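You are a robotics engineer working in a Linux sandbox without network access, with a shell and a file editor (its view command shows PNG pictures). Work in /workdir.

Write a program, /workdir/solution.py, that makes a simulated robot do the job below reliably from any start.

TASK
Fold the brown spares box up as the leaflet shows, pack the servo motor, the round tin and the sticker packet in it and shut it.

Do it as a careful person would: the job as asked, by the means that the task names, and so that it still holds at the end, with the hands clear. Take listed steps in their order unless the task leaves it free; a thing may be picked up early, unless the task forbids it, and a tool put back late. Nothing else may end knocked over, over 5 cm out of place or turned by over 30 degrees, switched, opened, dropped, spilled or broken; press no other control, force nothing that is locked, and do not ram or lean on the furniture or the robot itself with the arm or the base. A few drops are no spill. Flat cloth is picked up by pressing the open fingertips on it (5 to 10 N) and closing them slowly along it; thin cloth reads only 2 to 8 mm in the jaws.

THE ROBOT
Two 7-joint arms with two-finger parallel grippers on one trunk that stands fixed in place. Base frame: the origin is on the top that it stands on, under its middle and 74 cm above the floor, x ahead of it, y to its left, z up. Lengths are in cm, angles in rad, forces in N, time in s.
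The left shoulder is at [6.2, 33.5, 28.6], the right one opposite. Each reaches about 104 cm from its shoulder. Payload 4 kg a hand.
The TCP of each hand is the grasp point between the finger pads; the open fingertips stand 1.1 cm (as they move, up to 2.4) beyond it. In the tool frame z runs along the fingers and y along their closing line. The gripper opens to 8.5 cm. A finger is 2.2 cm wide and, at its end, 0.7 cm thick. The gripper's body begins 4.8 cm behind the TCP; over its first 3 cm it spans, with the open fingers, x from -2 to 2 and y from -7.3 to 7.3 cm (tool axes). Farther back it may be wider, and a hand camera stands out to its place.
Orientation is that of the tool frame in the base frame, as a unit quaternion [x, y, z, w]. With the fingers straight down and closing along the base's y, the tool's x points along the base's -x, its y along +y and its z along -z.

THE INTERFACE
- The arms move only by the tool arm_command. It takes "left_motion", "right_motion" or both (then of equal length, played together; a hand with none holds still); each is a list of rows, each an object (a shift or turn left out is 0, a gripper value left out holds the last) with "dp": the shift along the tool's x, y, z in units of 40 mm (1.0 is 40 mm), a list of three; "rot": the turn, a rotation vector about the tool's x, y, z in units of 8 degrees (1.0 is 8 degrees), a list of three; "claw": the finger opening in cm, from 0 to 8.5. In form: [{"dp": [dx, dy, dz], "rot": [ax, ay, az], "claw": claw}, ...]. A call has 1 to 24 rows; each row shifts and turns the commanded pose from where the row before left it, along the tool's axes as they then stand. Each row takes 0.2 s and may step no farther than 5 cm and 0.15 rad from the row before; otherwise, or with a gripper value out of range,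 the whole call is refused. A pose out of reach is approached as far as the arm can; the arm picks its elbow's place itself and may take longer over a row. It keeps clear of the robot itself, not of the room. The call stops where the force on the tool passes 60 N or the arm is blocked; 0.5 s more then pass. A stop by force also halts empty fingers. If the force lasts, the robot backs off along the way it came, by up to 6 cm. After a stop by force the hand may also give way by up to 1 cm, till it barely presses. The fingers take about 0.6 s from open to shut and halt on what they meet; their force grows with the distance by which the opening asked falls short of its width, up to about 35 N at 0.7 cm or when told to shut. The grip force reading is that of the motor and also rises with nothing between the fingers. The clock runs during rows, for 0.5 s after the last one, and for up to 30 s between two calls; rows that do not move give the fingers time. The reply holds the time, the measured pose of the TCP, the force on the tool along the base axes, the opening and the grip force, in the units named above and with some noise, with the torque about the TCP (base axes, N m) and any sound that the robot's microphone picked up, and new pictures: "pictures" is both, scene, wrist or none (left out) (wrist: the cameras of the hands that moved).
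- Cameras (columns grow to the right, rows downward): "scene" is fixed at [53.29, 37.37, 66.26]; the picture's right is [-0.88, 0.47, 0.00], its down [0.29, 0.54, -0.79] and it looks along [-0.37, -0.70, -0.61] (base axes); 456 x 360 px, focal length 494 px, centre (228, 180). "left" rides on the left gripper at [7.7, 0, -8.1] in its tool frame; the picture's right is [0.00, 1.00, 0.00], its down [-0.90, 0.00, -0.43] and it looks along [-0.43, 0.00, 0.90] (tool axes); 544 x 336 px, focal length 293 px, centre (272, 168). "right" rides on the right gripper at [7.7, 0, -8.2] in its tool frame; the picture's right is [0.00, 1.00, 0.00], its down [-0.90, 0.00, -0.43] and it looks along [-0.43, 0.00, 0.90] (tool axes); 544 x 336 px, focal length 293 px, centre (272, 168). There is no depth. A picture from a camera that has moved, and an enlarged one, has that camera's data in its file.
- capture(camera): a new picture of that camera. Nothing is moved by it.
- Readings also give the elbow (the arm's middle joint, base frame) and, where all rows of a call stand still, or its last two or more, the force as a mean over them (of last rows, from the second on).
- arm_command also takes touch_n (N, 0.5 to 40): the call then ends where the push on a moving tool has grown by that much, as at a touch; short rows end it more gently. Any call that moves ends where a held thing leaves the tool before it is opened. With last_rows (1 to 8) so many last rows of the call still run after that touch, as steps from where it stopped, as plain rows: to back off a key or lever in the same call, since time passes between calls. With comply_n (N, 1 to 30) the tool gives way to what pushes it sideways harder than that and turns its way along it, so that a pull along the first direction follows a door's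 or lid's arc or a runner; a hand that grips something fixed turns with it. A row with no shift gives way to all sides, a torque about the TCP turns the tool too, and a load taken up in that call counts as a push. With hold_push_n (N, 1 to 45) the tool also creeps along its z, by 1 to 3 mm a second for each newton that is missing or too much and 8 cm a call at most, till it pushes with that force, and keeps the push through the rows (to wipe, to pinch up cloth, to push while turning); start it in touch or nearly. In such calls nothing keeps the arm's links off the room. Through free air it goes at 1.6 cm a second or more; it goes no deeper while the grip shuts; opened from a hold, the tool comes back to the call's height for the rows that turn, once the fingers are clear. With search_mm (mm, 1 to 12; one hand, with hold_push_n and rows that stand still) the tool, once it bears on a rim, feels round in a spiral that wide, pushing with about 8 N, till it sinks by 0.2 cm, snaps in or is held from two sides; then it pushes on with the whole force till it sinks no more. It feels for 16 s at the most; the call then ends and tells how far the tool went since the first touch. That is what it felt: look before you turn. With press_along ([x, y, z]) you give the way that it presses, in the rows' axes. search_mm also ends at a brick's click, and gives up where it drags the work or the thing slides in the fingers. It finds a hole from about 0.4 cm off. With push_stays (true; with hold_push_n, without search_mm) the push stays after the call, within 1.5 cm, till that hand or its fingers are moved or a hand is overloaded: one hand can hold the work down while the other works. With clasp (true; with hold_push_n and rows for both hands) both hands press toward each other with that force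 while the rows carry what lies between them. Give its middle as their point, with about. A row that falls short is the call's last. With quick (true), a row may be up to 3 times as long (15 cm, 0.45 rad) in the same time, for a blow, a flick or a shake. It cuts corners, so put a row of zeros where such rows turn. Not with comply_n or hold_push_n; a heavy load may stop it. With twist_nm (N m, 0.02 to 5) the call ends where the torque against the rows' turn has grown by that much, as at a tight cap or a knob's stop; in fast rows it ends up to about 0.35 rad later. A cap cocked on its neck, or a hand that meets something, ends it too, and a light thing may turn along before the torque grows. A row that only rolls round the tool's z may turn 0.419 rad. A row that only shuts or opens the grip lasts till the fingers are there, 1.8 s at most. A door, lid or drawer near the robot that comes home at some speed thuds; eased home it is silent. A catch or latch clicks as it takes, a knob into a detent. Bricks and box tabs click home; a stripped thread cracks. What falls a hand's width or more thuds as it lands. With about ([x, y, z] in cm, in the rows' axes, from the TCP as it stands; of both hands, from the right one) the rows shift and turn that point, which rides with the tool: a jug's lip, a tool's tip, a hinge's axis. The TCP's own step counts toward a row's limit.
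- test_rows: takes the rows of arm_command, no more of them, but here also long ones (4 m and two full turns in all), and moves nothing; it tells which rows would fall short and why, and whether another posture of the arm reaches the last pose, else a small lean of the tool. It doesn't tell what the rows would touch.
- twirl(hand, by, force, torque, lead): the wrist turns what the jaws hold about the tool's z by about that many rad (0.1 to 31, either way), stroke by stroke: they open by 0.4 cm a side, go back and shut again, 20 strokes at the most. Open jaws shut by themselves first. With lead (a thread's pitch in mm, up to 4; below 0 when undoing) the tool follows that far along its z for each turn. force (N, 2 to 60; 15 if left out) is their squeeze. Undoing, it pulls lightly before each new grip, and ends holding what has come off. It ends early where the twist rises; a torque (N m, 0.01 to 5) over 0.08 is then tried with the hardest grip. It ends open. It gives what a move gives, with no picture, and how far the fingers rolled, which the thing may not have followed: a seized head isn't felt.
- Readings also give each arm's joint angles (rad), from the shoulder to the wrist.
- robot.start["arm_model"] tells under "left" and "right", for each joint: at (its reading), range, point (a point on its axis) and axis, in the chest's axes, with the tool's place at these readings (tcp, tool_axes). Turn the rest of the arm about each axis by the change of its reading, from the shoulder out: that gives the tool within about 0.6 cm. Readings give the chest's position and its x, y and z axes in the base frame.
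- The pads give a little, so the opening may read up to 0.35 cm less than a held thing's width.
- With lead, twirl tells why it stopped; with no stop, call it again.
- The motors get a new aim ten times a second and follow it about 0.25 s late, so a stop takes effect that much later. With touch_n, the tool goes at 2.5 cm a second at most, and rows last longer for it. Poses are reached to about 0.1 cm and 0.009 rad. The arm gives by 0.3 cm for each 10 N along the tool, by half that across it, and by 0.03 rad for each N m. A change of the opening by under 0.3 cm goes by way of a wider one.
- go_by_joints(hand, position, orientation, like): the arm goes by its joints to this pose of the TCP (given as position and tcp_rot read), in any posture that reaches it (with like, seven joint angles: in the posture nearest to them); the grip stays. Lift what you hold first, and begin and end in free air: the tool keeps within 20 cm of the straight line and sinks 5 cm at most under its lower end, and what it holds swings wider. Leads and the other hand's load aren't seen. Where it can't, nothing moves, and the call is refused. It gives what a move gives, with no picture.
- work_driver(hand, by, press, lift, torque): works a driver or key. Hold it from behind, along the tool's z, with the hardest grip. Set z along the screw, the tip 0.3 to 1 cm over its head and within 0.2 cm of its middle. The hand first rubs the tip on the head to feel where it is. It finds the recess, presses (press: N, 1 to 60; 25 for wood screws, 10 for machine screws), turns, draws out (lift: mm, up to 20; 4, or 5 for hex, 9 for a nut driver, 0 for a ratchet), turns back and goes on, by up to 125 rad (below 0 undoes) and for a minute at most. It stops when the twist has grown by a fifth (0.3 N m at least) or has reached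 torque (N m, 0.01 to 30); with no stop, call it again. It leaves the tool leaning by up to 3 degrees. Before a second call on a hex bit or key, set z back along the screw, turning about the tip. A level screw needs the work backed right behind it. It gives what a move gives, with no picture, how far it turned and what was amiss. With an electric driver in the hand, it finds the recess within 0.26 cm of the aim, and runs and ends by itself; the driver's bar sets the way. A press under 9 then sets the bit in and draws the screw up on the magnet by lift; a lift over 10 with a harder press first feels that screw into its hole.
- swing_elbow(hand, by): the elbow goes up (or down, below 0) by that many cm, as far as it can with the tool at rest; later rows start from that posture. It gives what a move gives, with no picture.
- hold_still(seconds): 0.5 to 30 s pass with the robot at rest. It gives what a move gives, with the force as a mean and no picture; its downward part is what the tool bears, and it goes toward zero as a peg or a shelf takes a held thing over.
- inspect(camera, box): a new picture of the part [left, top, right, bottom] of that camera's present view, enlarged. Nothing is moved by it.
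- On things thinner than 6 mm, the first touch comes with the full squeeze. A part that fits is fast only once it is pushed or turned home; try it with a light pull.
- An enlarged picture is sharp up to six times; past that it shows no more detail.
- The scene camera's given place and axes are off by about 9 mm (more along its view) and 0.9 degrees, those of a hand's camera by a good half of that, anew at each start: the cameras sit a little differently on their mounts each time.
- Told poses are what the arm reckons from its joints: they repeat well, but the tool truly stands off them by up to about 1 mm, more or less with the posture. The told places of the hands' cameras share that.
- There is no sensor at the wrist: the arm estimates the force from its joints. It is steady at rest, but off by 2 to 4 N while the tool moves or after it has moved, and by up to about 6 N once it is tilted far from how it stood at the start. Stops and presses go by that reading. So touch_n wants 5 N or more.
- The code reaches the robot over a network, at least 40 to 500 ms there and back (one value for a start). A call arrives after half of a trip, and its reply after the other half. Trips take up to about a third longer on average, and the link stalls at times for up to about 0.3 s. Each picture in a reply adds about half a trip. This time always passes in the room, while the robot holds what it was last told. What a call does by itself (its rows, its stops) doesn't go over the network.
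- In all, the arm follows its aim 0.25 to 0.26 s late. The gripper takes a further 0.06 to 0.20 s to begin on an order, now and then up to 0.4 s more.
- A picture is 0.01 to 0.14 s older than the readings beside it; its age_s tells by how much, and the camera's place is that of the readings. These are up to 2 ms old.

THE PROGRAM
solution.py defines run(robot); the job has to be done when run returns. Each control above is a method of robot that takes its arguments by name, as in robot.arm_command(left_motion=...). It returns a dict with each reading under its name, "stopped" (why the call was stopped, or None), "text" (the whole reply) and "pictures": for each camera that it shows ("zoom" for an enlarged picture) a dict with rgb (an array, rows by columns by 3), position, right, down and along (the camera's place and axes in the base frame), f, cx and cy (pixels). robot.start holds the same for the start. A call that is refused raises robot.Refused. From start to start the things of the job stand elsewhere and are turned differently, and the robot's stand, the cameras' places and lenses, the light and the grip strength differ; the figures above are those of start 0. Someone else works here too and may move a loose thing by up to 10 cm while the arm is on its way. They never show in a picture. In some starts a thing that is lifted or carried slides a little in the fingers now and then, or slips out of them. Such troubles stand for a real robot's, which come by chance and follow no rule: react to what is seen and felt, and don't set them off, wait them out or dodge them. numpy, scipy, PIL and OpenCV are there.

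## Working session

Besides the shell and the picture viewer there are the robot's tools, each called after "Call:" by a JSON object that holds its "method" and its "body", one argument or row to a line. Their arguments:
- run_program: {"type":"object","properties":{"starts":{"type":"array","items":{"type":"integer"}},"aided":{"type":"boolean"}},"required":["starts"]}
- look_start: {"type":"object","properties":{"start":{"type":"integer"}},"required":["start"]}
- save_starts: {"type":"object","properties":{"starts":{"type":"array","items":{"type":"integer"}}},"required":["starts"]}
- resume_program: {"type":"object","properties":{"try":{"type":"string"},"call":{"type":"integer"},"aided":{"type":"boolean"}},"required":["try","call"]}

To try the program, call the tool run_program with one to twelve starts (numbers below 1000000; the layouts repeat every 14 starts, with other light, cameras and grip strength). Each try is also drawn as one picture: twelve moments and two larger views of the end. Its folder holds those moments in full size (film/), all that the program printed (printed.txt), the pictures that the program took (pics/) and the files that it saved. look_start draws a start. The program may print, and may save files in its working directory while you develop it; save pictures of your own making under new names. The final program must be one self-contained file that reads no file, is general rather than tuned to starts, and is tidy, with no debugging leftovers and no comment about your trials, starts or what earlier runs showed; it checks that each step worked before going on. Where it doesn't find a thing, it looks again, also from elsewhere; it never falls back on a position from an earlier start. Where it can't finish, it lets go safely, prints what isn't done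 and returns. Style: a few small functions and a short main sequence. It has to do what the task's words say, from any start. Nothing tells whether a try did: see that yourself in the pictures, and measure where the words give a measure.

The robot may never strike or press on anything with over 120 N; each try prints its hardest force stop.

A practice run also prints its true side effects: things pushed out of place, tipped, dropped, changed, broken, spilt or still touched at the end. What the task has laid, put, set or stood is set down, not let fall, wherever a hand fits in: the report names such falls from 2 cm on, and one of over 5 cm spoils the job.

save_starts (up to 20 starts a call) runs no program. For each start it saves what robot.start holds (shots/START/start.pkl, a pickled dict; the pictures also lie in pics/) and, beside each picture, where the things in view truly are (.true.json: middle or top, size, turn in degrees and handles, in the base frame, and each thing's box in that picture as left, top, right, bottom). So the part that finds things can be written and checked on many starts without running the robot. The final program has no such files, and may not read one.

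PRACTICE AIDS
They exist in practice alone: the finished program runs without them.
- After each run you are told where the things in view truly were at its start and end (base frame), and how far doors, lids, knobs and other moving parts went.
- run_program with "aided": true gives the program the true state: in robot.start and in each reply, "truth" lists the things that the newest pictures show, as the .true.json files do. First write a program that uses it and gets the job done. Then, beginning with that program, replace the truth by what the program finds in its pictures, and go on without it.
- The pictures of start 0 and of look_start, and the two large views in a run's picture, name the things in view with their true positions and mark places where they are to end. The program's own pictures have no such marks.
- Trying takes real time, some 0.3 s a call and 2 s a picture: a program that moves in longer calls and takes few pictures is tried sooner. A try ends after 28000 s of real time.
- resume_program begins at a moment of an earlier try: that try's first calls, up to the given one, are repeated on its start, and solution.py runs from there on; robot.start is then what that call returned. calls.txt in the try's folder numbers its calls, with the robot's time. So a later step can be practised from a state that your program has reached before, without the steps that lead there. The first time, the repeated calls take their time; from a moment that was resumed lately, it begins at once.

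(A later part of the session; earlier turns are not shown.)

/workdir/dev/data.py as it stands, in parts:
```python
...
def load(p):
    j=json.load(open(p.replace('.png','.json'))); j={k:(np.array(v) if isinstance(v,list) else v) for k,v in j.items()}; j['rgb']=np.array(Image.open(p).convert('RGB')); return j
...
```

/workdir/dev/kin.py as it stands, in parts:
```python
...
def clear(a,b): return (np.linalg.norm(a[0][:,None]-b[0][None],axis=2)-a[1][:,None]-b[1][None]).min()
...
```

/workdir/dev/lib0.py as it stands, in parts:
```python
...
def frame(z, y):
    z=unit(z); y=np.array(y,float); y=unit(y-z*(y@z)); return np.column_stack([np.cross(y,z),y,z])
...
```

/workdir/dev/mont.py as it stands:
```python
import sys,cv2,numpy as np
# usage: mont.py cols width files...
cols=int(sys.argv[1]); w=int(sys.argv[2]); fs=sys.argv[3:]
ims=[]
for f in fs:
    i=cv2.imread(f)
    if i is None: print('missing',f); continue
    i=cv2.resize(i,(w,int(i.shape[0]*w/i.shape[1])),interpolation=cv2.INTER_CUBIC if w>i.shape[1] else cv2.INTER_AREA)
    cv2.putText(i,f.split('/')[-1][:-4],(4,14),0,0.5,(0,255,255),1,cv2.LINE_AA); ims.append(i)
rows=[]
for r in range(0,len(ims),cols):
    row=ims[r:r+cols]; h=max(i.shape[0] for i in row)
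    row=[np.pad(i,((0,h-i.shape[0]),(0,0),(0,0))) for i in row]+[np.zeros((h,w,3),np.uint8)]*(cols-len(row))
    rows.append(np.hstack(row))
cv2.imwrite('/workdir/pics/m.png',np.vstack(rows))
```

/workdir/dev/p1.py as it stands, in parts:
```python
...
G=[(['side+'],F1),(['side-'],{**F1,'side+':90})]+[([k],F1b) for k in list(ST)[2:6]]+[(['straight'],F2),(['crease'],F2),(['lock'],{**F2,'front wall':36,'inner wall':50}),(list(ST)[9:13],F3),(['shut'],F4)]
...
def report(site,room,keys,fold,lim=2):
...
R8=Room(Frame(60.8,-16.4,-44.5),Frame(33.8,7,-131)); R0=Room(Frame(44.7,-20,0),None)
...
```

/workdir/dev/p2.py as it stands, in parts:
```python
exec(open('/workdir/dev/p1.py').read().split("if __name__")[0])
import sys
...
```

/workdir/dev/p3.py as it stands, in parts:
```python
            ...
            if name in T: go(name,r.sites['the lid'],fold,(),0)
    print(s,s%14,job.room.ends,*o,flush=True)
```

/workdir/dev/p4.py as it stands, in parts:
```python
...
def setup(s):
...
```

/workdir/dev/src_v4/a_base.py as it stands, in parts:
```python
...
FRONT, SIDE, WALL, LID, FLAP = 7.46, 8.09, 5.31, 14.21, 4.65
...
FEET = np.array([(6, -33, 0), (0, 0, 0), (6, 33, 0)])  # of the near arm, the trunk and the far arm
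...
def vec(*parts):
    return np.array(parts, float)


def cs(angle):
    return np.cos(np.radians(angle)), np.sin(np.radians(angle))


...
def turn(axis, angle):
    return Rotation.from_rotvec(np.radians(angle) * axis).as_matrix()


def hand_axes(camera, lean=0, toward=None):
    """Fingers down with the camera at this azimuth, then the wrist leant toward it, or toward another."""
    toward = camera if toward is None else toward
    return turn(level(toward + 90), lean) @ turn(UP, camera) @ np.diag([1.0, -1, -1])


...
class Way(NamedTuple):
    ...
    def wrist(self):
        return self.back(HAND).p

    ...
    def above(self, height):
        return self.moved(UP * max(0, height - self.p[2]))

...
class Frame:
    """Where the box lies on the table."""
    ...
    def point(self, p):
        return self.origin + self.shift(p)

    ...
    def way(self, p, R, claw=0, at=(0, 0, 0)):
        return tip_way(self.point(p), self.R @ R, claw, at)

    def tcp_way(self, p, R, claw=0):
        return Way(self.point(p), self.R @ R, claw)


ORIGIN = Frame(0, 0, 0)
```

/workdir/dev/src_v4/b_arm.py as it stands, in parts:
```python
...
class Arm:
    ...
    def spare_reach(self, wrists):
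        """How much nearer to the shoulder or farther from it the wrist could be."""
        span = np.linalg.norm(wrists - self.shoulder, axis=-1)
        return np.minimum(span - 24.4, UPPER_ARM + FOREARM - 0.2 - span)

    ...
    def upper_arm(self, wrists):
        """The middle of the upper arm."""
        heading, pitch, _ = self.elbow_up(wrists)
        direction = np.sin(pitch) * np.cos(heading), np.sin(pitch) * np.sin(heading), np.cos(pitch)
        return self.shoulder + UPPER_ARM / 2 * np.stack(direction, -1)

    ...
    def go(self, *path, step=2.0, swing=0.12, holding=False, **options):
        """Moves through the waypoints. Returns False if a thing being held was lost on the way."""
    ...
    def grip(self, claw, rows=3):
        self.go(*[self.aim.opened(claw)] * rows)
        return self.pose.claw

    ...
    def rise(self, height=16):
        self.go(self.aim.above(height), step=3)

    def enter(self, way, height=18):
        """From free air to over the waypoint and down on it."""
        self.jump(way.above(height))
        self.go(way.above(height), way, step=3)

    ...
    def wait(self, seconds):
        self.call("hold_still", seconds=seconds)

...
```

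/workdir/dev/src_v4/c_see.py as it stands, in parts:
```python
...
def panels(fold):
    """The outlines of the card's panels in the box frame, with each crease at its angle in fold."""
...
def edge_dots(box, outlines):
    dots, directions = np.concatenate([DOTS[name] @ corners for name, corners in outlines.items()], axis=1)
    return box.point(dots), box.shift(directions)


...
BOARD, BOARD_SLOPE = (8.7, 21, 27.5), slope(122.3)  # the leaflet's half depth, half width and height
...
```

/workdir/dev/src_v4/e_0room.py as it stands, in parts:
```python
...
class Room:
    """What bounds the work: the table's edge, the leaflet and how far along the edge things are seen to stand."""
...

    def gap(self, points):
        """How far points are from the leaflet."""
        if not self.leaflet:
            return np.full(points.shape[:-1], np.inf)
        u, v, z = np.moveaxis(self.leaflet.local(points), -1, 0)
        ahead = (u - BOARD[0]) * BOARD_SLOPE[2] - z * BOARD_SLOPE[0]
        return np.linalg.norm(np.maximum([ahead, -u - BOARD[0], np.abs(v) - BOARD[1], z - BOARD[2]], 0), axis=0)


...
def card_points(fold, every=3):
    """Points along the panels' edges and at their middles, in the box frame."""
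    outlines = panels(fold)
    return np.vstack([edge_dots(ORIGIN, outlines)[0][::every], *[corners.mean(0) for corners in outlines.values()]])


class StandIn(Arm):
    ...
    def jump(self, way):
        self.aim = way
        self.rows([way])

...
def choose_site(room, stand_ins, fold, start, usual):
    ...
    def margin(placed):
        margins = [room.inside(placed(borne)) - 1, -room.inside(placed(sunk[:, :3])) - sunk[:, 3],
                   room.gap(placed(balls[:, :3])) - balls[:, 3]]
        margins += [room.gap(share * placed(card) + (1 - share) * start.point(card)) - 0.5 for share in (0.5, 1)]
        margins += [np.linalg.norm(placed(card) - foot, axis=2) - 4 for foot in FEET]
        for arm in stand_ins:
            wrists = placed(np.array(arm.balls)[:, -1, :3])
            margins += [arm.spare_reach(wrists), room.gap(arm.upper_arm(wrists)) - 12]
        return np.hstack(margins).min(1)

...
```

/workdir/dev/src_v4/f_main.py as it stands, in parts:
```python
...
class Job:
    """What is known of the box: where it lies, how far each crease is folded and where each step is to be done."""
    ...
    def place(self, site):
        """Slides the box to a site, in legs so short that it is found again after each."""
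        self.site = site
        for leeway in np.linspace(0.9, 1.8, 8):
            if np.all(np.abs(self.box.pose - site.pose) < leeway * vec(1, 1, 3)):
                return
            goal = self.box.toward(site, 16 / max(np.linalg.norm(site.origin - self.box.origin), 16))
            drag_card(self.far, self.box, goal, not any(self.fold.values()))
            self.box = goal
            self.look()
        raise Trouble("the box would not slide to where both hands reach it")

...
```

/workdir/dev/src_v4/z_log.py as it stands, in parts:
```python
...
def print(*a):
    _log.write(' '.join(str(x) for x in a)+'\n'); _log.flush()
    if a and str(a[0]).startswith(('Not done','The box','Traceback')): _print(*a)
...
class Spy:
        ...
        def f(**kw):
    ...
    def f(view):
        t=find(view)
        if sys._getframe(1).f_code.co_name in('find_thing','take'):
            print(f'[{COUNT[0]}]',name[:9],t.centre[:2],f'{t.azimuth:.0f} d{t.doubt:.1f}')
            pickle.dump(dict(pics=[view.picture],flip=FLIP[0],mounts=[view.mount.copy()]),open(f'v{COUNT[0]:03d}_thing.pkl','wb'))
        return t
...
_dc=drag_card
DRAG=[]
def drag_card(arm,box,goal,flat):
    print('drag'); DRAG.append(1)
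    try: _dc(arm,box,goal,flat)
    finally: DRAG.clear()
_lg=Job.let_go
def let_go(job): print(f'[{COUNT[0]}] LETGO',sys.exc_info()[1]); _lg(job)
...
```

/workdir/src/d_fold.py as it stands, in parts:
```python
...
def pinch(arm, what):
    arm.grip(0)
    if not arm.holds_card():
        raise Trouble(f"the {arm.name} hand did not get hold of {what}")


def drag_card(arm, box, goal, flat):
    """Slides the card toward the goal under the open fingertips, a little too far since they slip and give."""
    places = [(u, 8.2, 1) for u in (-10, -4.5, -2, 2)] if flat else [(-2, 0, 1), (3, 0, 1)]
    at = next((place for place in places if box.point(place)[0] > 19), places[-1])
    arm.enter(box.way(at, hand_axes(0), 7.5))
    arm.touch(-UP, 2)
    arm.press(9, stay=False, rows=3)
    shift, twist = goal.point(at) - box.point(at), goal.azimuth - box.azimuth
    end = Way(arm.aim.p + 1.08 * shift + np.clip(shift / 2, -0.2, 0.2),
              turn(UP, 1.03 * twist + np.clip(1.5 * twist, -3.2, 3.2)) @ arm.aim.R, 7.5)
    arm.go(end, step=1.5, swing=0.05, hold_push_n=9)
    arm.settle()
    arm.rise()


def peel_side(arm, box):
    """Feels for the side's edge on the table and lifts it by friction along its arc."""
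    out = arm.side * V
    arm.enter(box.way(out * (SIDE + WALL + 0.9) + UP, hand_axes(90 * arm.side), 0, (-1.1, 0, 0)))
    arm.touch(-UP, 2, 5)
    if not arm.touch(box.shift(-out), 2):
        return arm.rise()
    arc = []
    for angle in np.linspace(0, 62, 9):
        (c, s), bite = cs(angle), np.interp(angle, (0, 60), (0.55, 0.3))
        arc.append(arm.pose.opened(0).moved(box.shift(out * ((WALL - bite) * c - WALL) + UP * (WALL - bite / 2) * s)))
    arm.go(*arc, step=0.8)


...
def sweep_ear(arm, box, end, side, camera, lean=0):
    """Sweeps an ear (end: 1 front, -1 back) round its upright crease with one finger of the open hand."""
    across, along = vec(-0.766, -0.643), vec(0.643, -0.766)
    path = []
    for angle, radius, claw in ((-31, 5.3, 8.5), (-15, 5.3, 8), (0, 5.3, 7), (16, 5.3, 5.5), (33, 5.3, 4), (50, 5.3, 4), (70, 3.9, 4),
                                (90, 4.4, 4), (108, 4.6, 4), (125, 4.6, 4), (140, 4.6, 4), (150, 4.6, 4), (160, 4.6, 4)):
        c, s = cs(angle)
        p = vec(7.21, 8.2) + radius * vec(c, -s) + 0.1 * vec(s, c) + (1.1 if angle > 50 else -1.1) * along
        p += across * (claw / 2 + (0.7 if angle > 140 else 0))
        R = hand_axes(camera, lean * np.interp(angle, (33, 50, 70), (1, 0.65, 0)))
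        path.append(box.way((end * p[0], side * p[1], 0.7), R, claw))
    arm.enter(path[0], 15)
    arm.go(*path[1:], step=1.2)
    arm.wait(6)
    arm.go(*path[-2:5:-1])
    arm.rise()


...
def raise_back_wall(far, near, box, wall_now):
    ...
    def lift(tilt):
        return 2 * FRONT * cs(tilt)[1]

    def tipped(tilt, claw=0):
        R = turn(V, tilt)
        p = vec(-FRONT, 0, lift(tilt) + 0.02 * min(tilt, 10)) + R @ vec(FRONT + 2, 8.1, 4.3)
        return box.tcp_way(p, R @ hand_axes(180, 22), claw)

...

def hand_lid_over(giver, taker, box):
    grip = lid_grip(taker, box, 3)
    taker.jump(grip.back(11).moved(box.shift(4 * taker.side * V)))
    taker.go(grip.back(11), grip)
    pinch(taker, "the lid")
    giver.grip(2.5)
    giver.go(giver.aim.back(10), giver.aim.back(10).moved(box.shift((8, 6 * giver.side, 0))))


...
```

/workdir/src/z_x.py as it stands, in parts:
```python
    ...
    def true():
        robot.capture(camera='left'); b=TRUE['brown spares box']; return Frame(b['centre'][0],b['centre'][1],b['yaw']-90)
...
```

```bash
cd /workdir; python3 - <<'E'
p='src/d_fold.py'; s=open(p).read()
old=s[s.index("def drag_card"):s.index("    arm.enter(box.way(at, hand_axes(0), 7.5))")]
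new='''def drag_card(arm, box, goal):
    """Slides the flat card toward the goal under the open fingertips, a little too far since they slip and give."""
    places = [(u, 8.2, 1) for u in (-10, -4.5, -2, 2)]
    at = next((place for place in places if box.point(place)[0] > 19), places[-1])
'''
s=s.replace(old,new)
s=s.replace('''def peel_side(''','''def side_grip(arm, box, claw=0):
    """The waypoint for pinching the upright side on this arm's hand from above."""
    return box.tcp_way((2, arm.side * SIDE, 4.3), hand_axes(180, 22) if arm.side > 0 else hand_axes(0), claw)


def shift_tray(arms, box, goal):
    """Slides the box to the goal by a side, with the first of these arms that reaches well."""
    def spare(arm):
        ways = side_grip(arm, box).above(18), side_grip(arm, box), side_grip(arm, goal)
        return min(2, *[arm.spare_reach(way.wrist()) for way in ways])

    arm = max(arms, key=spare)
    arm.enter(side_grip(arm, box, 4))
    pinch(arm, "the side")
    arm.go(side_grip(arm, goal), step=1.5, swing=0.05)
    arm.grip(3)
    arm.rise()


def peel_side(''')
s=s.replace('''        R = turn(V, tilt)
        p = vec(-FRONT, 0, lift(tilt) + 0.02 * min(tilt, 10)) + R @ vec(FRONT + 2, 8.1, 4.3)
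        return box.tcp_way(p, R @ hand_axes(180, 22), claw)''','''        R, grip = turn(V, tilt), side_grip(far, ORIGIN)
        p = vec(-FRONT, 0, lift(tilt) + 0.02 * min(tilt, 10)) + R @ (grip.p + FRONT * U)
        return box.tcp_way(p, R @ grip.R, claw)''')
open(p,'w').write(s)
p='src/f_main.py'; s=open(p).read()
s=s.replace('''            drag_card(self.far, self.box, goal, not any(self.fold.values()))
''','''            at_sides = [arm for arm, side in ((self.near, "side-"), (self.far, "side+")) if self.fold[side] > 60]
            if at_sides:
                shift_tray(at_sides, self.box, goal)
            else:
                drag_card(self.far, self.box, goal)
''')
open(p,'w').write(s)
p='src/e_0room.py'; s=open(p).read()
s=s.replace('''        """How far points are from the leaflet."""''','''        """How far points are from the leaflet and from the unseen room behind it."""''')
s=s.replace('''        return np.linalg.norm(np.maximum([ahead, -u - BOARD[0], np.abs(v) - BOARD[1], z - BOARD[2]], 0), axis=0)''','''        beside = np.linalg.norm(np.maximum([ahead, -u - BOARD[0], np.abs(v) - BOARD[1], z - BOARD[2]], 0), axis=0)
        return np.minimum(beside, u + BOARD[0] + 7)''')
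open(p,'w').write(s)
p='src/z_log.py'; s=open(p).read()
s=s.replace("def drag_card(arm,box,goal,flat):","def drag_card(arm,box,goal):").replace("_dc(arm,box,goal,flat)","_dc(arm,box,goal)")
s=s.replace("_lg=Job.let_go","_st=shift_tray\ndef shift_tray(*a): print('shift'); _st(*a)\n_lg=Job.let_go")
open(p,'w').write(s)
E
cat dev/p1.py; python3 - <<'E'
exec(open('/workdir/dev/data.py').read())
# wall from the scene picture of layout 8: foot of the wall on the floor
p=load('/workdir/shots/36/pics/000_scene.png'); print(p['position'],p['along'])
print(open('/workdir/shots/36/pics/000_scene.true.json').read()[:100])
for x in json.load(open('/workdir/shots/36/pics/000_scene.true.json')):
    if 'spares' not in str(x): print(str(x)[:200])
E
```

```text
exec(open('/workdir/dev/data.py').read())
class A: pass
def arms():
    out=[]
    for n,s in(('left',1),('right',-1)):
        a=A(); a.name,a.side,a.flip,a.shoulder=n,s,vec(1,1,1),vec(6,33*s,28.58); out.append(StandIn(a))
    return out
B=ORIGIN
def held(a): a.jump(lid_grip(a,B,0))
ST={'side+':lambda l,r:fold_side(l,r,B,0),'side-':lambda l,r:fold_side(r,l,B,0),'be+':lambda l,r:fold_back_ear(l,r,B),'be-':lambda l,r:fold_back_ear(r,l,B),
 'fe+':lambda l,r:fold_front_ear(l,r,B,1),'fe-':lambda l,r:fold_front_ear(l,r,B,-1),'straight':lambda l,r:straighten_sides((l,r),B),'crease':lambda l,r:crease_front(r,l,B),
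 'lock':lambda l,r:lock_front(l,r,B),'raise':lambda l,r:raise_back_wall(l,r,B,0),'wing+':lambda l,r:(held(r),fold_wing(l,B),hand_lid_over(r,l,B)),
 'wing-':lambda l,r:(held(l),fold_wing(r,B)),'flap':lambda l,r:(held(l),fold_flap(l,r,Frame(1.1,0,0))),'shut':lambda l,r:shut_lid(l,r,B,32)}
F1=dict(FLAT); F1b={**FLAT,'side+':90,'side-':90}; F2={**FLAT,**{k:90 for k in FLAT if 'ear' in k or 'side' in k}}; F3={**F2,'front wall':90,'wall top':90,'inner wall':90}; F4={**F3,'back wall':32,'wing+':95,'wing-':95,'flap':60}
G=[(['side+'],F1),(['side-'],{**F1,'side+':90})]+[([k],F1b) for k in list(ST)[2:6]]+[(['straight'],F2),(['crease'],F2),(['lock'],{**F2,'front wall':36,'inner wall':50}),(list(ST)[9:13],F3),(['shut'],F4)]
def reh(keys):
    a=arms()
    for k in keys:
        with suppress(Trouble): ST[k](*a)
    return a
def report(site,room,keys,fold,lim=2):
    card=site.point(card_points(fold)); a=reh(keys); balls=np.vstack([np.vstack(x.balls) for x in a]); sunk=balls[balls[:, 2] - balls[:, 3] < -0.6]
    borne=vec(*([(6, v, 0) for v in (-7, 7)] if fold["front wall"] > 80 else [(3, 0, 0)]),*[p for x in a for p in x.touches])
    m=dict(borne=room.inside(site.point(borne))-1,jut=-room.inside(site.point(sunk[:,:3]))-sunk[:,3],card=room.gap(card)-0.5,pole=np.linalg.norm(card,axis=1)-4,base=np.linalg.norm(card-FEET[1],axis=1)-4)
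    o=[f'{k} {v.min():.1f}' for k,v in m.items() if len(v) and v.min()<lim]
    for k in keys:
        for a in reh([k]):
            b=np.array(a.balls); r=a.spare_reach(site.point(b[:,-1,:3])); g=room.gap(site.point(b[...,:3]))-b[...,3]
            if r.min()<lim: o.append(f'| {k} {a.name[0]} reach {r.min():.1f} @{b[r.argmin(),:4,:3].mean(0)}')
            u=room.gap(a.upper_arm(site.point(b[:,-1,:3])))-12
            if u.min()<lim: o.append(f'| {k} {a.name[0]} upper {u.min():.1f} @{b[u.argmin(),:4,:3].mean(0)}')
            if g.min()<lim: i,j=np.unravel_index(g.argmin(),g.shape); o.append(f'| {k} {a.name[0]} leaf {g.min():.1f} ball{j} @{b[i,:4,:3].mean(0)}')
    print(keys[0],site.pose,*o)
R8=Room(Frame(60.8,-16.4,-44.5),Frame(33.8,7,-131)); R0=Room(Frame(44.7,-20,0),None)
if __name__=='__main__':
  for room,start in ((R0,Frame(25,-27.7,20)),(R8,Frame(19.9,-16.3,-50))):
    site=WORK
    for keys,fold in G:
        site=choose_site(room,reh(keys),fold,start,site)
        report(site,room,keys,fold,2.5)
        if keys[0]=='raise': site=Frame(*site.point(1.1*U)[:2],site.azimuth)
        start=site
[-72.5  -1.  100.5] [ 0.7  0.2 -0.7]
{"time_s": 0.0, "things": [{"name": "brown spares box", "centre": [19.9, 16.3, 0.1], "size": [16.2, 
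time_s
things
```

```bash
cd /workdir; python3 - <<'E'
p='dev/p1.py'; s=open(p).read()
s=s.replace("R8=Room(Frame(60.8,-16.4,-44.5),Frame(33.8,7,-131)); R0=Room(Frame(44.7,-20,0),None)","def mk(e,l):\n    r=Room.__new__(Room); r.edge,r.leaflet=e,l; return r\nR8=mk(Frame(60.8,-16.4,-44.5),Frame(33.8,7,-131)); R0=mk(Frame(44.7,-20,0),None)")
s=s.replace("for room,start in ((R0,Frame(25,-27.7,20)),(R8,Frame(19.9,-16.3,-50))):","for room,start in ((R8,Frame(19.9,-16.3,-50)),):")
s=s.replace("card-FEET[1]","card-FEET[0]")
open(p,'w').write(s)
E
python3 dev/p1.py; python3 dev/mont.py 2 900 runs/066_start106/film/*[5-9].png 2>&1 | head -3; ls runs/066_start106/film
```

```text
side+ [ 38. -32. -38.] borne 1.3 | side+ l upper 1.0 @[ 0.  15.5  2.3] | side+ l leaf 1.1 ball8 @[ 0.  15.5  2.3] | side+ r reach 1.2 @[-0.  -3.4  2. ]
side- [ 38.  -27.5 -26. ]
be+ [ 38.  -27.5 -26. ] borne 1.5
be- [ 40.  -27.5 -24. ]
fe+ [ 40.  -27.5 -24. ]
fe- [ 40.  -27.5 -24. ]
straight [ 37. -31. -34.] | straight r reach 2.5 @[ 1.5 -9.5  4.9]
crease [ 39.5 -29.  -24. ]
lock [ 37.5 -24.  -18. ]
raise [ 28. -27.  24.] base 0.3
shut [ 36. -28.  42.] borne 1.2 | shut r reach 1.1 @[-8.8 -1.5  3.7] | shut r leaf 1.2 ball11 @[12.8 -5.6  3. ]
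[ WARN:0@0.010] global loadsave.cpp:275 findDecoder imread_('runs/066_start106/film/*[5-9].png'): can't open/read file: check file path/integrity
missing runs/066_start106/film/*[5-9].png
Traceback (most recent call last):
00_0s.png
01_52s.png
02_90s.png
03_137s.png
04_196s.png
05_282s.png
06_451s.png
07_627s.png
08_826s.png
09_970s.png
10_1134s.png
11_1288s.png
```

```bash
cd /workdir; cat > dev/p5.py <<'E'
__name__='x'
exec(open('/workdir/dev/p1.py').read())
for pose in ((33.5,-22,-14),(35,-23,-5),(37,-23,0),(35,-21,0),(36,-25,-10),(37,-25,0)):
    report(Frame(*pose),R8,G[-2][0],G[-2][1],2)
for pose in ((38.5,-23.5,4),(36,-23,0),(36,-22,-10)):
    report(Frame(*pose),R8,G[-1][0],G[-1][1],2)
E
python3 dev/p5.py; python3 dev/mont.py 2 700 runs/066_start106/film/0[5-9]*.png runs/066_start106/film/1*.png
```

```text
raise [ 33.5 -22.  -14. ] base 1.1 | raise l upper 1.2 @[0.5 8.1 6.3] | raise r reach 1.1 @[-7.5 -4.6 19.4] | wing+ l upper -1.5 @[ 3.2 18.5 25. ] | wing+ l leaf -7.2 ball11 @[ 3.2 18.5 25. ] | wing+ r reach 1.1 @[-7.5 -4.6 19.4]
raise [ 35. -23.  -5.] card 1.7 base -0.9 | raise l upper 1.7 @[0.5 8.1 6.3] | wing+ l upper -0.8 @[ 3.2 18.5 25. ] | wing+ l leaf -5.4 ball11 @[ 3.2 18.5 25. ]
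raise [ 37. -23.   0.] card 1.0 base -0.4 | raise l upper 1.4 @[0.5 8.1 6.3] | wing+ l upper -0.7 @[ 3.2 18.5 25. ] | wing+ l leaf -5.1 ball11 @[ 3.2 18.5 25. ]
raise [ 35. -21.   0.] card 0.3 base -0.2 | wing+ l upper -0.6 @[ 3.2 18.5 25. ] | wing+ l leaf -5.3 ball11 @[ 3.2 18.5 25. ]
raise [ 36. -25. -10.] borne 1.8 base -0.6 | raise l reach -0.5 @[0.5 8.1 6.3] | raise l upper -2.1 @[0.5 8.1 6.3] | wing+ l upper -1.2 @[ 3.2 18.5 25. ] | wing+ l leaf -5.8 ball11 @[ 3.2 18.5 25. ]
raise [ 37. -25.   0.] borne 0.8 base -2.2 | raise l upper 0.5 @[0.5 8.1 6.3] | wing+ l upper -0.4 @[ 3.2 18.5 25. ] | wing+ l leaf -3.6 ball11 @[ 3.2 18.5 25. ]
shut [ 38.5 -23.5   4. ] borne 0.7 card 1.2 | shut l upper 1.4 @[5.7 1.7 8. ] | shut l leaf 1.3 ball6 @[5.7 1.7 8. ] | shut r reach 1.0 @[-10.1  -2.4   6.2]
shut [ 36. -23.   0.] card 1.1 | shut l upper 1.9 @[5.7 1.7 8. ] | shut r reach -1.1 @[-10.4  -3.5   7.5]
shut [ 36. -22. -10.] card 1.3 | shut l upper 0.0 @[5.7 1.7 8. ] | shut l leaf 1.9 ball6 @[5.7 1.7 8. ] | shut r reach -0.5 @[-10.4  -3.5   7.5]
```

View /workdir/pics/m.png

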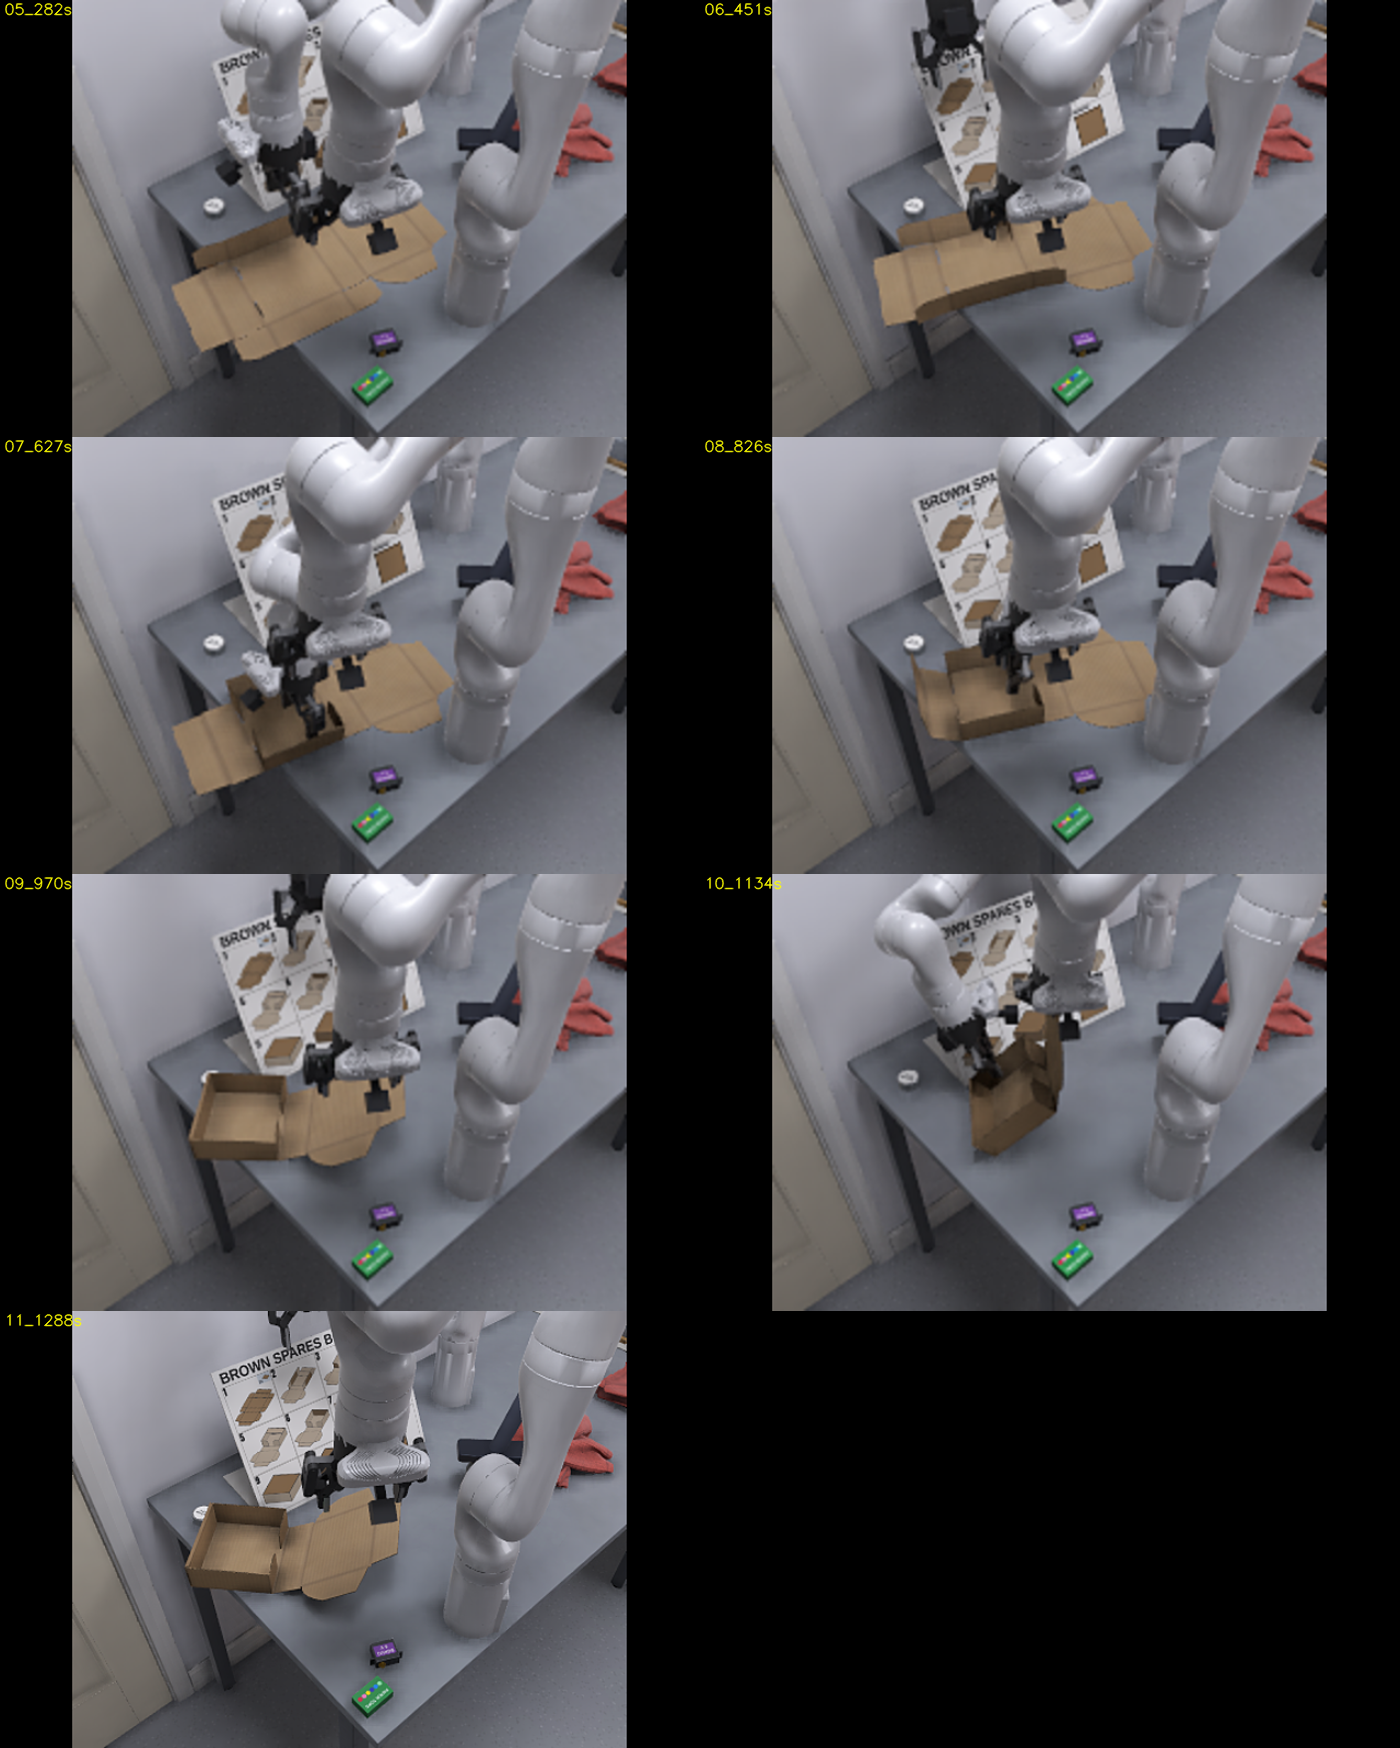

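```bash
cd /workdir; python3 - <<'E'
p='src/d_fold.py'; s=open(p).read()
old=s[s.index("    path = []\n    for angle, radius in ((-35, 4.2)"):s.index("def hand_lid_over")]
new='''    def at(u, v, z=14, lean=45):
        return box.way((u - FRONT, arm.side * (7.72 + v), z), hand_axes(0, lean, 75 * arm.side))

    path = []
    for angle, radius in ((-35, 4.2), (0, 3.7), (25, 3.7), (50, 3.7), (75, 3.8), (90, 3.9), (105, 2.8), (120, 3.6),
                          (138, 3.7), (163, 3.7)):
        c, s = cs(angle)
        path.append(at(radius * s - 0.1 * c + (1.1 if angle > 90 else -1.1), radius * c + 0.1 * s + 0.45))
    arm.jump(at(10, 8.5, 24, 24))
    arm.go(at(-3.6, 8.3, 17, 35), path[0], step=3)
    arm.go(*path[1:], step=1)
    arm.wait(8)
    arm.go(at(6.3, -3), at(12, 5, 22, 24))


'''
s=s.replace(old,new); open(p,'w').write(s)
p='src/e_0room.py'; s=open(p).read()
s=s.replace('''    """Points along the panels' edges and at their middles, in the box frame."""
    outlines = panels(fold)
    return np.vstack([edge_dots(ORIGIN, outlines)[0][::every], *[corners.mean(0) for corners in outlines.values()]])''','''    """Points along the panels' edges and within them, in the box frame."""
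    outlines = panels(fold)
    within = [0.4 * corners + 0.6 * corners.mean(0) for corners in outlines.values()]
    return np.vstack([edge_dots(ORIGIN, outlines)[0][::every], *within])''')
open(p,'w').write(s)
E
python3 dev/p5.py; python3 dev/p1.py
```

```text
raise [ 33.5 -22.  -14. ] base 1.1 | raise l upper 1.2 @[0.5 8.1 6.3] | raise r reach 1.1 @[-7.5 -4.6 19.4] | wing+ l upper 0.5 @[-7.6 12.6 15. ] | wing+ r reach 1.1 @[-7.5 -4.6 19.4]
raise [ 35. -23.  -5.] card 1.7 base -0.9 | raise l upper 1.7 @[0.5 8.1 6.3] | wing+ l upper 1.2 @[-5.5 11.6 15. ]
raise [ 37. -23.   0.] card 1.0 base -0.4 | raise l upper 1.4 @[0.5 8.1 6.3] | wing+ l upper 1.3 @[-5.5 11.6 15. ]
raise [ 35. -21.   0.] card 0.3 base -0.2 | wing+ l upper 1.3 @[-5.5 11.6 15. ]
raise [ 36. -25. -10.] borne 1.8 base -0.6 | raise l reach -0.5 @[0.5 8.1 6.3] | raise l upper -2.1 @[0.5 8.1 6.3] | wing+ l upper 1.0 @[-5.5 11.6 15. ]
raise [ 37. -25.   0.] borne 0.8 base -2.2 | raise l upper 0.5 @[0.5 8.1 6.3] | wing+ l upper 1.8 @[-5.5 11.6 15. ]
shut [ 38.5 -23.5   4. ] borne 0.7 card 1.2 | shut l upper 1.4 @[5.7 1.7 8. ] | shut l leaf 1.3 ball6 @[5.7 1.7 8. ] | shut r reach 1.0 @[-10.1  -2.4   6.2]
shut [ 36. -23.   0.] card 1.1 | shut l upper 1.9 @[5.7 1.7 8. ] | shut r reach -1.1 @[-10.4  -3.5   7.5]
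shut [ 36. -22. -10.] card 1.3 | shut l upper 0.0 @[5.7 1.7 8. ] | shut l leaf 1.9 ball6 @[5.7 1.7 8. ] | shut r reach -0.5 @[-10.4  -3.5   7.5]
side+ [ 38. -32. -38.] borne 1.3 | side+ l upper 1.0 @[ 0.  15.5  2.3] | side+ l leaf 1.1 ball8 @[ 0.  15.5  2.3] | side+ r reach 1.2 @[-0.  -3.4  2. ]
side- [ 38.  -27.5 -26. ]
be+ [ 38.  -27.5 -26. ] borne 1.5
be- [ 40.  -27.5 -24. ]
fe+ [ 40.  -27.5 -24. ]
fe- [ 40.  -27.5 -24. ]
straight [ 37. -31. -34.] | straight r reach 2.5 @[ 1.5 -9.5  4.9]
crease [ 39.5 -29.  -24. ]
lock [ 37.5 -24.  -18. ]
raise [ 33.5 -22.5 -14. ] card 2.5 base 0.6 | raise l reach 1.8 @[0.5 8.1 6.3] | raise l upper 0.9 @[0.5 8.1 6.3] | raise r reach 1.2 @[-7.5 -4.6 19.4] | wing+ l upper 0.6 @[-7.6 12.6 15. ] | wing+ r reach 1.2 @[-7.5 -4.6 19.4]
shut [ 38.5 -23.    4. ] borne 1.1 card 0.9 | shut l upper 1.3 @[5.7 1.7 8. ] | shut l leaf 1.0 ball6 @[5.7 1.7 8. ] | shut r reach 1.1 @[-10.4  -3.5   7.5]
```

```bash
cd /workdir; python3 - <<'E'
p='src/e_0room.py'; s=open(p).read()
s=s.replace('''    def gap(self, points):
        """How far points are from the leaflet and from the unseen room behind it."""''','''    def gap(self, points, behind=7):
        """How far points are from the leaflet, and from the unseen room that begins so far behind it."""''')
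s=s.replace("u + BOARD[0] + 7)","u + BOARD[0] + behind)").replace("room.gap(arm.upper_arm(wrists)) - 12","room.gap(arm.upper_arm(wrists), 14) - 12")
open(p,'w').write(s)
E
sed -i 's/u=room.gap(a.upper_arm(site.point(b\[:,-1,:3\])))-12/u=room.gap(a.upper_arm(site.point(b[:,-1,:3])),14)-12/' dev/p1.py; python3 dev/p1.py | tail -2
sed -i "s/^    print(s,s%14,job.room.ends,/    print(s,s%14,job.room.leaflet and job.room.leaflet.pose,*[x.pose for x in list(r.sites.values())[-2:]],len({str(x.pose) for x in r.sites.values()}),/" dev/p3.py; python3 dev/p3.py 2>/dev/null | cut -c1-250
```

```text
raise [ 33.5 -21.  -12. ] card 1.3 base 1.3 | raise l upper 2.0 @[0.5 8.1 6.3] | raise r reach 1.3 @[-7.5 -4.6 19.4] | wing+ l leaf 2.0 ball8 @[-5.5 11.6 15. ] | wing+ r reach 1.3 @[-7.5 -4.6 19.4]
shut [ 38.5 -23.5   6. ] borne 0.7 card 1.0 | shut l upper 2.2 @[5.7 1.7 8. ] | shut l leaf 1.4 ball6 @[5.7 1.7 8. ] | shut r reach 1.0 @[-10.1  -2.4   6.2]
19 5 None [ 34.8 -16.3   0. ] [ 35.9 -16.3   0. ] 2 servo in l0 c3.9 round in l0 c5.6 stick[ 21.1 -39.7]>[ 32.  -40.5] i13.1 l20 c13.0/10.3 r14.0 stick in l0 c9.6
20 6 None [ 34.8 -16.3   0. ] [ 35.9 -16.3   0. ] 2 servo in l0 c3.6 round in l0 c2.6 stick in l10 c20.9
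23 9 None [ 34.8 -16.3   0. ] [ 35.9 -16.3   0. ] 2 servo in l0 c4.0 round in l15 c5.9 stick[ 15.7 -37. ]>[ 32.5 -38.5] i12.5 l30 c7.9/8.1 r18.8 stick in l0 c6.3
26 12 None [ 34.8 -16.3   0. ] [ 35.9 -16.3   0. ] 2 servo in l0 c11.7 round[ 18.5 -42.8]>[ 27.5 -49.5] i17.2 l20 c3.4/2.0 r14.0 round in l0 c1.4 stick in l5 c23.7
28 0 None [ 34.8 -16.3   0. ] [ 35.9 -16.3   0. ] 2 servo in l5 c2.0 round in l0 c14.5 stick[ 18.5 -44.9]>[ 30.  -45.5] i14.9 l20 c16.3/16.0 r14.0 stick in l0 c14.9
29 1 None [ 34.8 -16.3   0. ] [ 35.9 -16.3   0. ] 2 servo in l0 c4.3 round in l0 c5.7 stick in l10 c20.5
17 3 None [ 34.8 -16.3   0. ] [ 35.9 -16.3   0. ] 2 servo in l10 c3.4 round in l0 c9.0 stick[ 16.8 -38.4]>[ 32.  -40.5] i12.5 l30 c11.4/10.5 r18.9 stick in l0 c9.6
18 4 None [ 34.8 -16.3   0. ] [ 35.9 -16.3   0. ] 2 servo in l0 c6.7 round in l0 c6.1 stick[ 19.  -42.5]>[ 31.  -43.5] i13.8 l20 c15.4/13.7 r14.0 stick in lnan c12.8
21 7 None [ 34.8 -16.3   0. ] [ 35.9 -16.3   0. ] 2 servo in l0 c5.9 round in l5 c9.6 stick[ 10.3 -51.5]>[ 26.5 -51. ] i18.8 l15 c23.4/22.2 r11.5 stick in l0 c19.1
24 10 None [ 34.8 -16.3   0. ] [ 35.9 -16.3   0. ] 2 servo in l0 c2.8 round in l0 c12.8 stick in l15 c14.6
25 11 None [ 34.8 -16.3   0. ] [ 35.9 -16.3   0. ] 2 servo in l0 c5.1 round in l0 c1.5 stick[ 20. -48.]>[ 28.5 -48. ] i16.9 l10 c20.9/18.3 r8.5 stick in l0 c15.6
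27 13 None [ 34.8 -16.3   0. ] [ 35.9 -16.3   0. ] 2 servo in l0 c5.0 round in l0 c3.3 stick in l10 c20.3
42 0 None [ 34.8 -16.3   0. ] [ 35.9 -16.3   0. ] 2 servo in l5 c1.8 round in l0 c14.3 stick in l15 c16.0
22 8 [  34.     6.7 -132. ] [ 33.5 -22.  -14.1] [ 38.5 -23.5   1.9] 9 stick[ 34.2 -35.1]>[ 54.5 -14. ] i6.2 l10 c3.1/2.1 r15.4 round[ 42.1 -27.6]>[ 23.  -49.5] i3.8 l10 c4.2/2.4 r5.3 servo in l15 c2.1 round in l5 c13.1 stick in l0 c1.6
36 8 [  33.7    7.  -131. ] [ 33.5 -21.  -11.6] [ 38.5 -23.5   6.4] 9 stick[ 34.5 -34.9]>[ 54.5 -13.5] i6.5 l10 c3.0/2.3 r15.2 round[ 42.2 -27.8]>[ 23.5 -49.5] i3.7 l10 c4.2/3.0 r5.7 servo[ 20.9 -41.6]>[ 32.5 -39.5] i4.2 l20 c2.7/2.2 r14.1 servo in l
50 8 [  33.7    7.7 -130. ] [ 34.  -21.  -12.1] [ 38.5 -22.5   1.9] 8 stick[ 34.5 -35.2]>[ 54. -13.] i7.5 l10 c3.3/2.0 r15.5 round[ 42.  -27.8]>[ 27. -45.] i3.5 l10 c4.0/3.0 r5.8 servo[ 21.5 -42. ]>[ 32.5 -38.5] i4.3 l15 c3.8/2.1 r11.2 servo in l0 c3
8 8 [  33.7    7.  -131. ] [ 33.5 -21.  -11.6] [ 38.5 -23.5   6.4] 9 stick[ 34.5 -34.9]>[ 54.5 -13.5] i6.4 l10 c3.1/2.3 r15.2 round[ 42.  -27.4]>[ 23.  -49.5] i4.0 l10 c4.1/2.6 r5.3 servo[ 20.9 -41.8]>[ 32. -40.] i4.1 l20 c2.3/2.6 r13.8 servo in l0 c
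30 2 None [ 34.8 -16.3   0. ] [ 35.9 -16.3   0. ] 2 servo in l0 c4.8 round in l5 c6.8 stick[ 17.8 -38.9]>[ 32.5 -38.5] i12.3 l25 c12.1/8.1 r16.5 stick in l0 c7.6
33 5 None [ 34.8 -16.3   0. ] [ 35.9 -16.3   0. ] 2 servo in l0 c4.1 round in l0 c5.5 stick[ 21.4 -39.7]>[ 32.  -40.5] i13.3 l20 c12.9/10.3 r14.0 stick in l0 c9.6
35 7 None [ 34.8 -16.3   0. ] [ 35.9 -16.3   0. ] 2 servo in l0 c5.6 round in l0 c9.5 stick[ 10.4 -51.1]>[ 26.5 -51. ] i18.8 l15 c23.6/22.2 r11.5 stick in l0 c19.1
40 12 None [ 34.8 -16.3   0. ] [ 35.9 -16.3   0. ] 2 servo in l0 c11.9 round[ 18.8 -43. ]>[ 27.5 -49.5] i17.7 l20 c3.6/1.9 r14.0 round in l0 c1.4 stick in l5 c24.1
43 1 None [ 34.8 -16.3   0. ] [ 35.9 -16.3   0. ] 2 servo in l0 c4.8 round in l0 c5.7 stick in l10 c20.7
64 8 [  33.7    7.3 -130. ] [ 37.  -22.5  -2. ] [ 38.5 -22.5   2. ] 8 stick[ 34.3 -34.9]>[ 54. -13.] i7.1 l10 c3.1/1.8 r15.5 round[ 42.  -27.2]>[ 22.  -49.5] i3.5 l10 c4.2/2.2 r4.6 servo[ 21.6 -41.9]>[ 32.5 -38. ] i4.4 l15 c1.9/1.7 r11.1 servo in l0 
106 8 [  34.    7. -132.] [ 34.  -21.5 -14.3] [ 38.5 -23.5   3.7] 9 stick[ 34.3 -35. ]>[ 22.5 -49.5] i4.1 l10 c3.1/2.7 r5.0 round[ 42.1 -27.6]>[ 54.5 -13.5] i6.8 l10 c4.2/2.0 r15.2 servo[ 20.7 -41.6]>[ 32.5 -39. ] i4.4 l20 c1.4/1.9 r14.0 servo in l0 
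49 7 None [ 34.8 -16.3   0. ] [ 35.9 -16.3   0. ] 2 servo in l0 c5.9 round in l0 c9.6 stick[ 10.3 -51.6]>[ 26.5 -51. ] i18.9 l15 c23.6/22.2 r11.5 stick in l0 c19.1
51 9 None [ 34.8 -16.3   0. ] [ 35.9 -16.3   0. ] 2 servo in l0 c3.9 round in l15 c5.9 stick[ 15.6 -37.1]>[ 32.5 -38.5] i12.1 l30 c7.6/8.1 r18.8 stick in l0 c6.3
53 11 None [ 34.8 -16.3   0. ] [ 35.9 -16.3   0. ] 2 servo in l0 c5.0 round in l0 c1.6 stick[ 19.7 -47.9]>[ 28.5 -48. ] i16.5 l15 c20.8/18.6 r11.2 stick in l0 c15.6
54 12 None [ 34.8 -16.3   0. ] [ 35.9 -16.3   0. ] 2 servo in l0 c12.0 round[ 18.6 -42.9]>[ 27.5 -49.5] i17.4 l20 c3.4/2.1 r14.0 round in l0 c1.6 stick in l5 c23.9
78 8 [  33.7    7.3 -130. ] [ 37.  -22.5  -1.7] [ 38.5 -23.    2.3] 9 stick[ 34.5 -34.9]>[ 55.  -13.5] i6.1 l10 c3.1/2.9 r14.7 round[ 42.2 -27.2]>[ 23.  -49.5] i3.9 l10 c4.3/2.3 r5.3 servo in l15 c2.0 round in l5 c13.5 stick in l0 c2.3
92 8 [  34.    7. -130.] [ 34.  -21.  -11.8] [ 38.  -24.   18.2] 9 stick[ 34.4 -35.1]>[ 54. -14.] i6.6 l10 c3.1/2.0 r15.8 servo[ 20.7 -41.8]>[ 24.  -45.5] i6.1 l20 c4.5/7.4 r8.8 round[ 42.2 -27.6]>[ 22.5 -50.5] i3.7 l10 c4.2/-0.1 r5.7 servo in l10 c0
```

```bash
cd /workdir; cat > dev/p6.py <<'E'
__name__='x'
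exec(open('/workdir/dev/p4.py').read())
_s=search; calls=[]
def search(score,around,spread,step):
    if tuple(spread)==(0,0,0): calls.append(score)
    return _s(score,around,spread,step)
for s in (92,78):
    calls.clear(); W,b,T,job,r=setup(s)
E
python3 - <<'E'
src=open('/workdir/dev/p6.py').read()
src=src.replace("if tuple(spread)==(0,0,0): calls.append(score)","""if tuple(spread)==(0,0,0):
        calls.append(1)
        if len(calls)>=10: print([f'{a}:{f.pose[:2]}{m:.1f}' for a in range(-20,31,4) for f,m in [_s(score,Frame(36,-23,a),(5,5,0),(.5,.5,1))]])""")
exec(src)
E
```

```text
['-20:[ 33. -22.]-0.5', '-16:[ 34. -21.]0.7', '-12:[ 34. -21.]1.4', '-8:[ 32. -19.]0.9', '-4:[ 36.5 -22. ]0.7', '0:[ 38.5 -22. ]0.5', '4:[ 35. -20.]0.0', '8:[ 40.5 -22.5]0.0', '12:[ 40.5 -22.5]0.2', '16:[ 41.  -22.5]-0.1', '20:[ 40.5 -23.5]-0.3', '24:[ 40.5 -23.5]-0.1', '28:[ 40.5 -23.5]-0.0']
['-20:[ 34.  -18.5]0.2', '-16:[ 34.5 -19. ]0.1', '-12:[ 35.5 -20. ]-0.0', '-8:[ 36.5 -21. ]0.2', '-4:[ 37.5 -22. ]0.5', '0:[ 38.  -22.5]0.8', '4:[ 38.5 -23.5]0.9', '8:[ 38.5 -23.5]0.7', '12:[ 38.  -23.5]0.7', '16:[ 38. -24.]0.8', '20:[ 38. -24.]0.9', '24:[ 37.5 -24. ]0.9', '28:[ 37.  -24.5]0.7']
['-20:[ 33. -22.]-0.5', '-16:[ 34. -21.]0.7', '-12:[ 34. -21.]1.5', '-8:[ 32. -19.]0.9', '-4:[ 36.5 -22. ]0.8', '0:[ 38. -22.]0.8', '4:[ 40. -22.]0.2', '8:[ 41. -22.]0.0', '12:[ 40.5 -22.5]0.1', '16:[ 40.5 -22.5]0.0', '20:[ 40. -23.]-0.3', '24:[ 40.5 -23.5]-0.2', '28:[ 40.5 -23. ]-0.0']
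['-20:[ 34.  -18.5]0.2', '-16:[ 34.5 -19. ]0.1', '-12:[ 36. -20.]0.2', '-8:[ 37.  -20.5]0.3', '-4:[ 37.5 -21.5]0.7', '0:[ 38.5 -22.5]0.8', '4:[ 38.5 -23. ]1.1', '8:[ 38.5 -23.5]0.8', '12:[ 38.  -23.5]0.7', '16:[ 38. -24.]0.8', '20:[ 38. -24.]0.9', '24:[ 37.5 -24. ]0.9', '28:[ 37. -24.]0.8']
```

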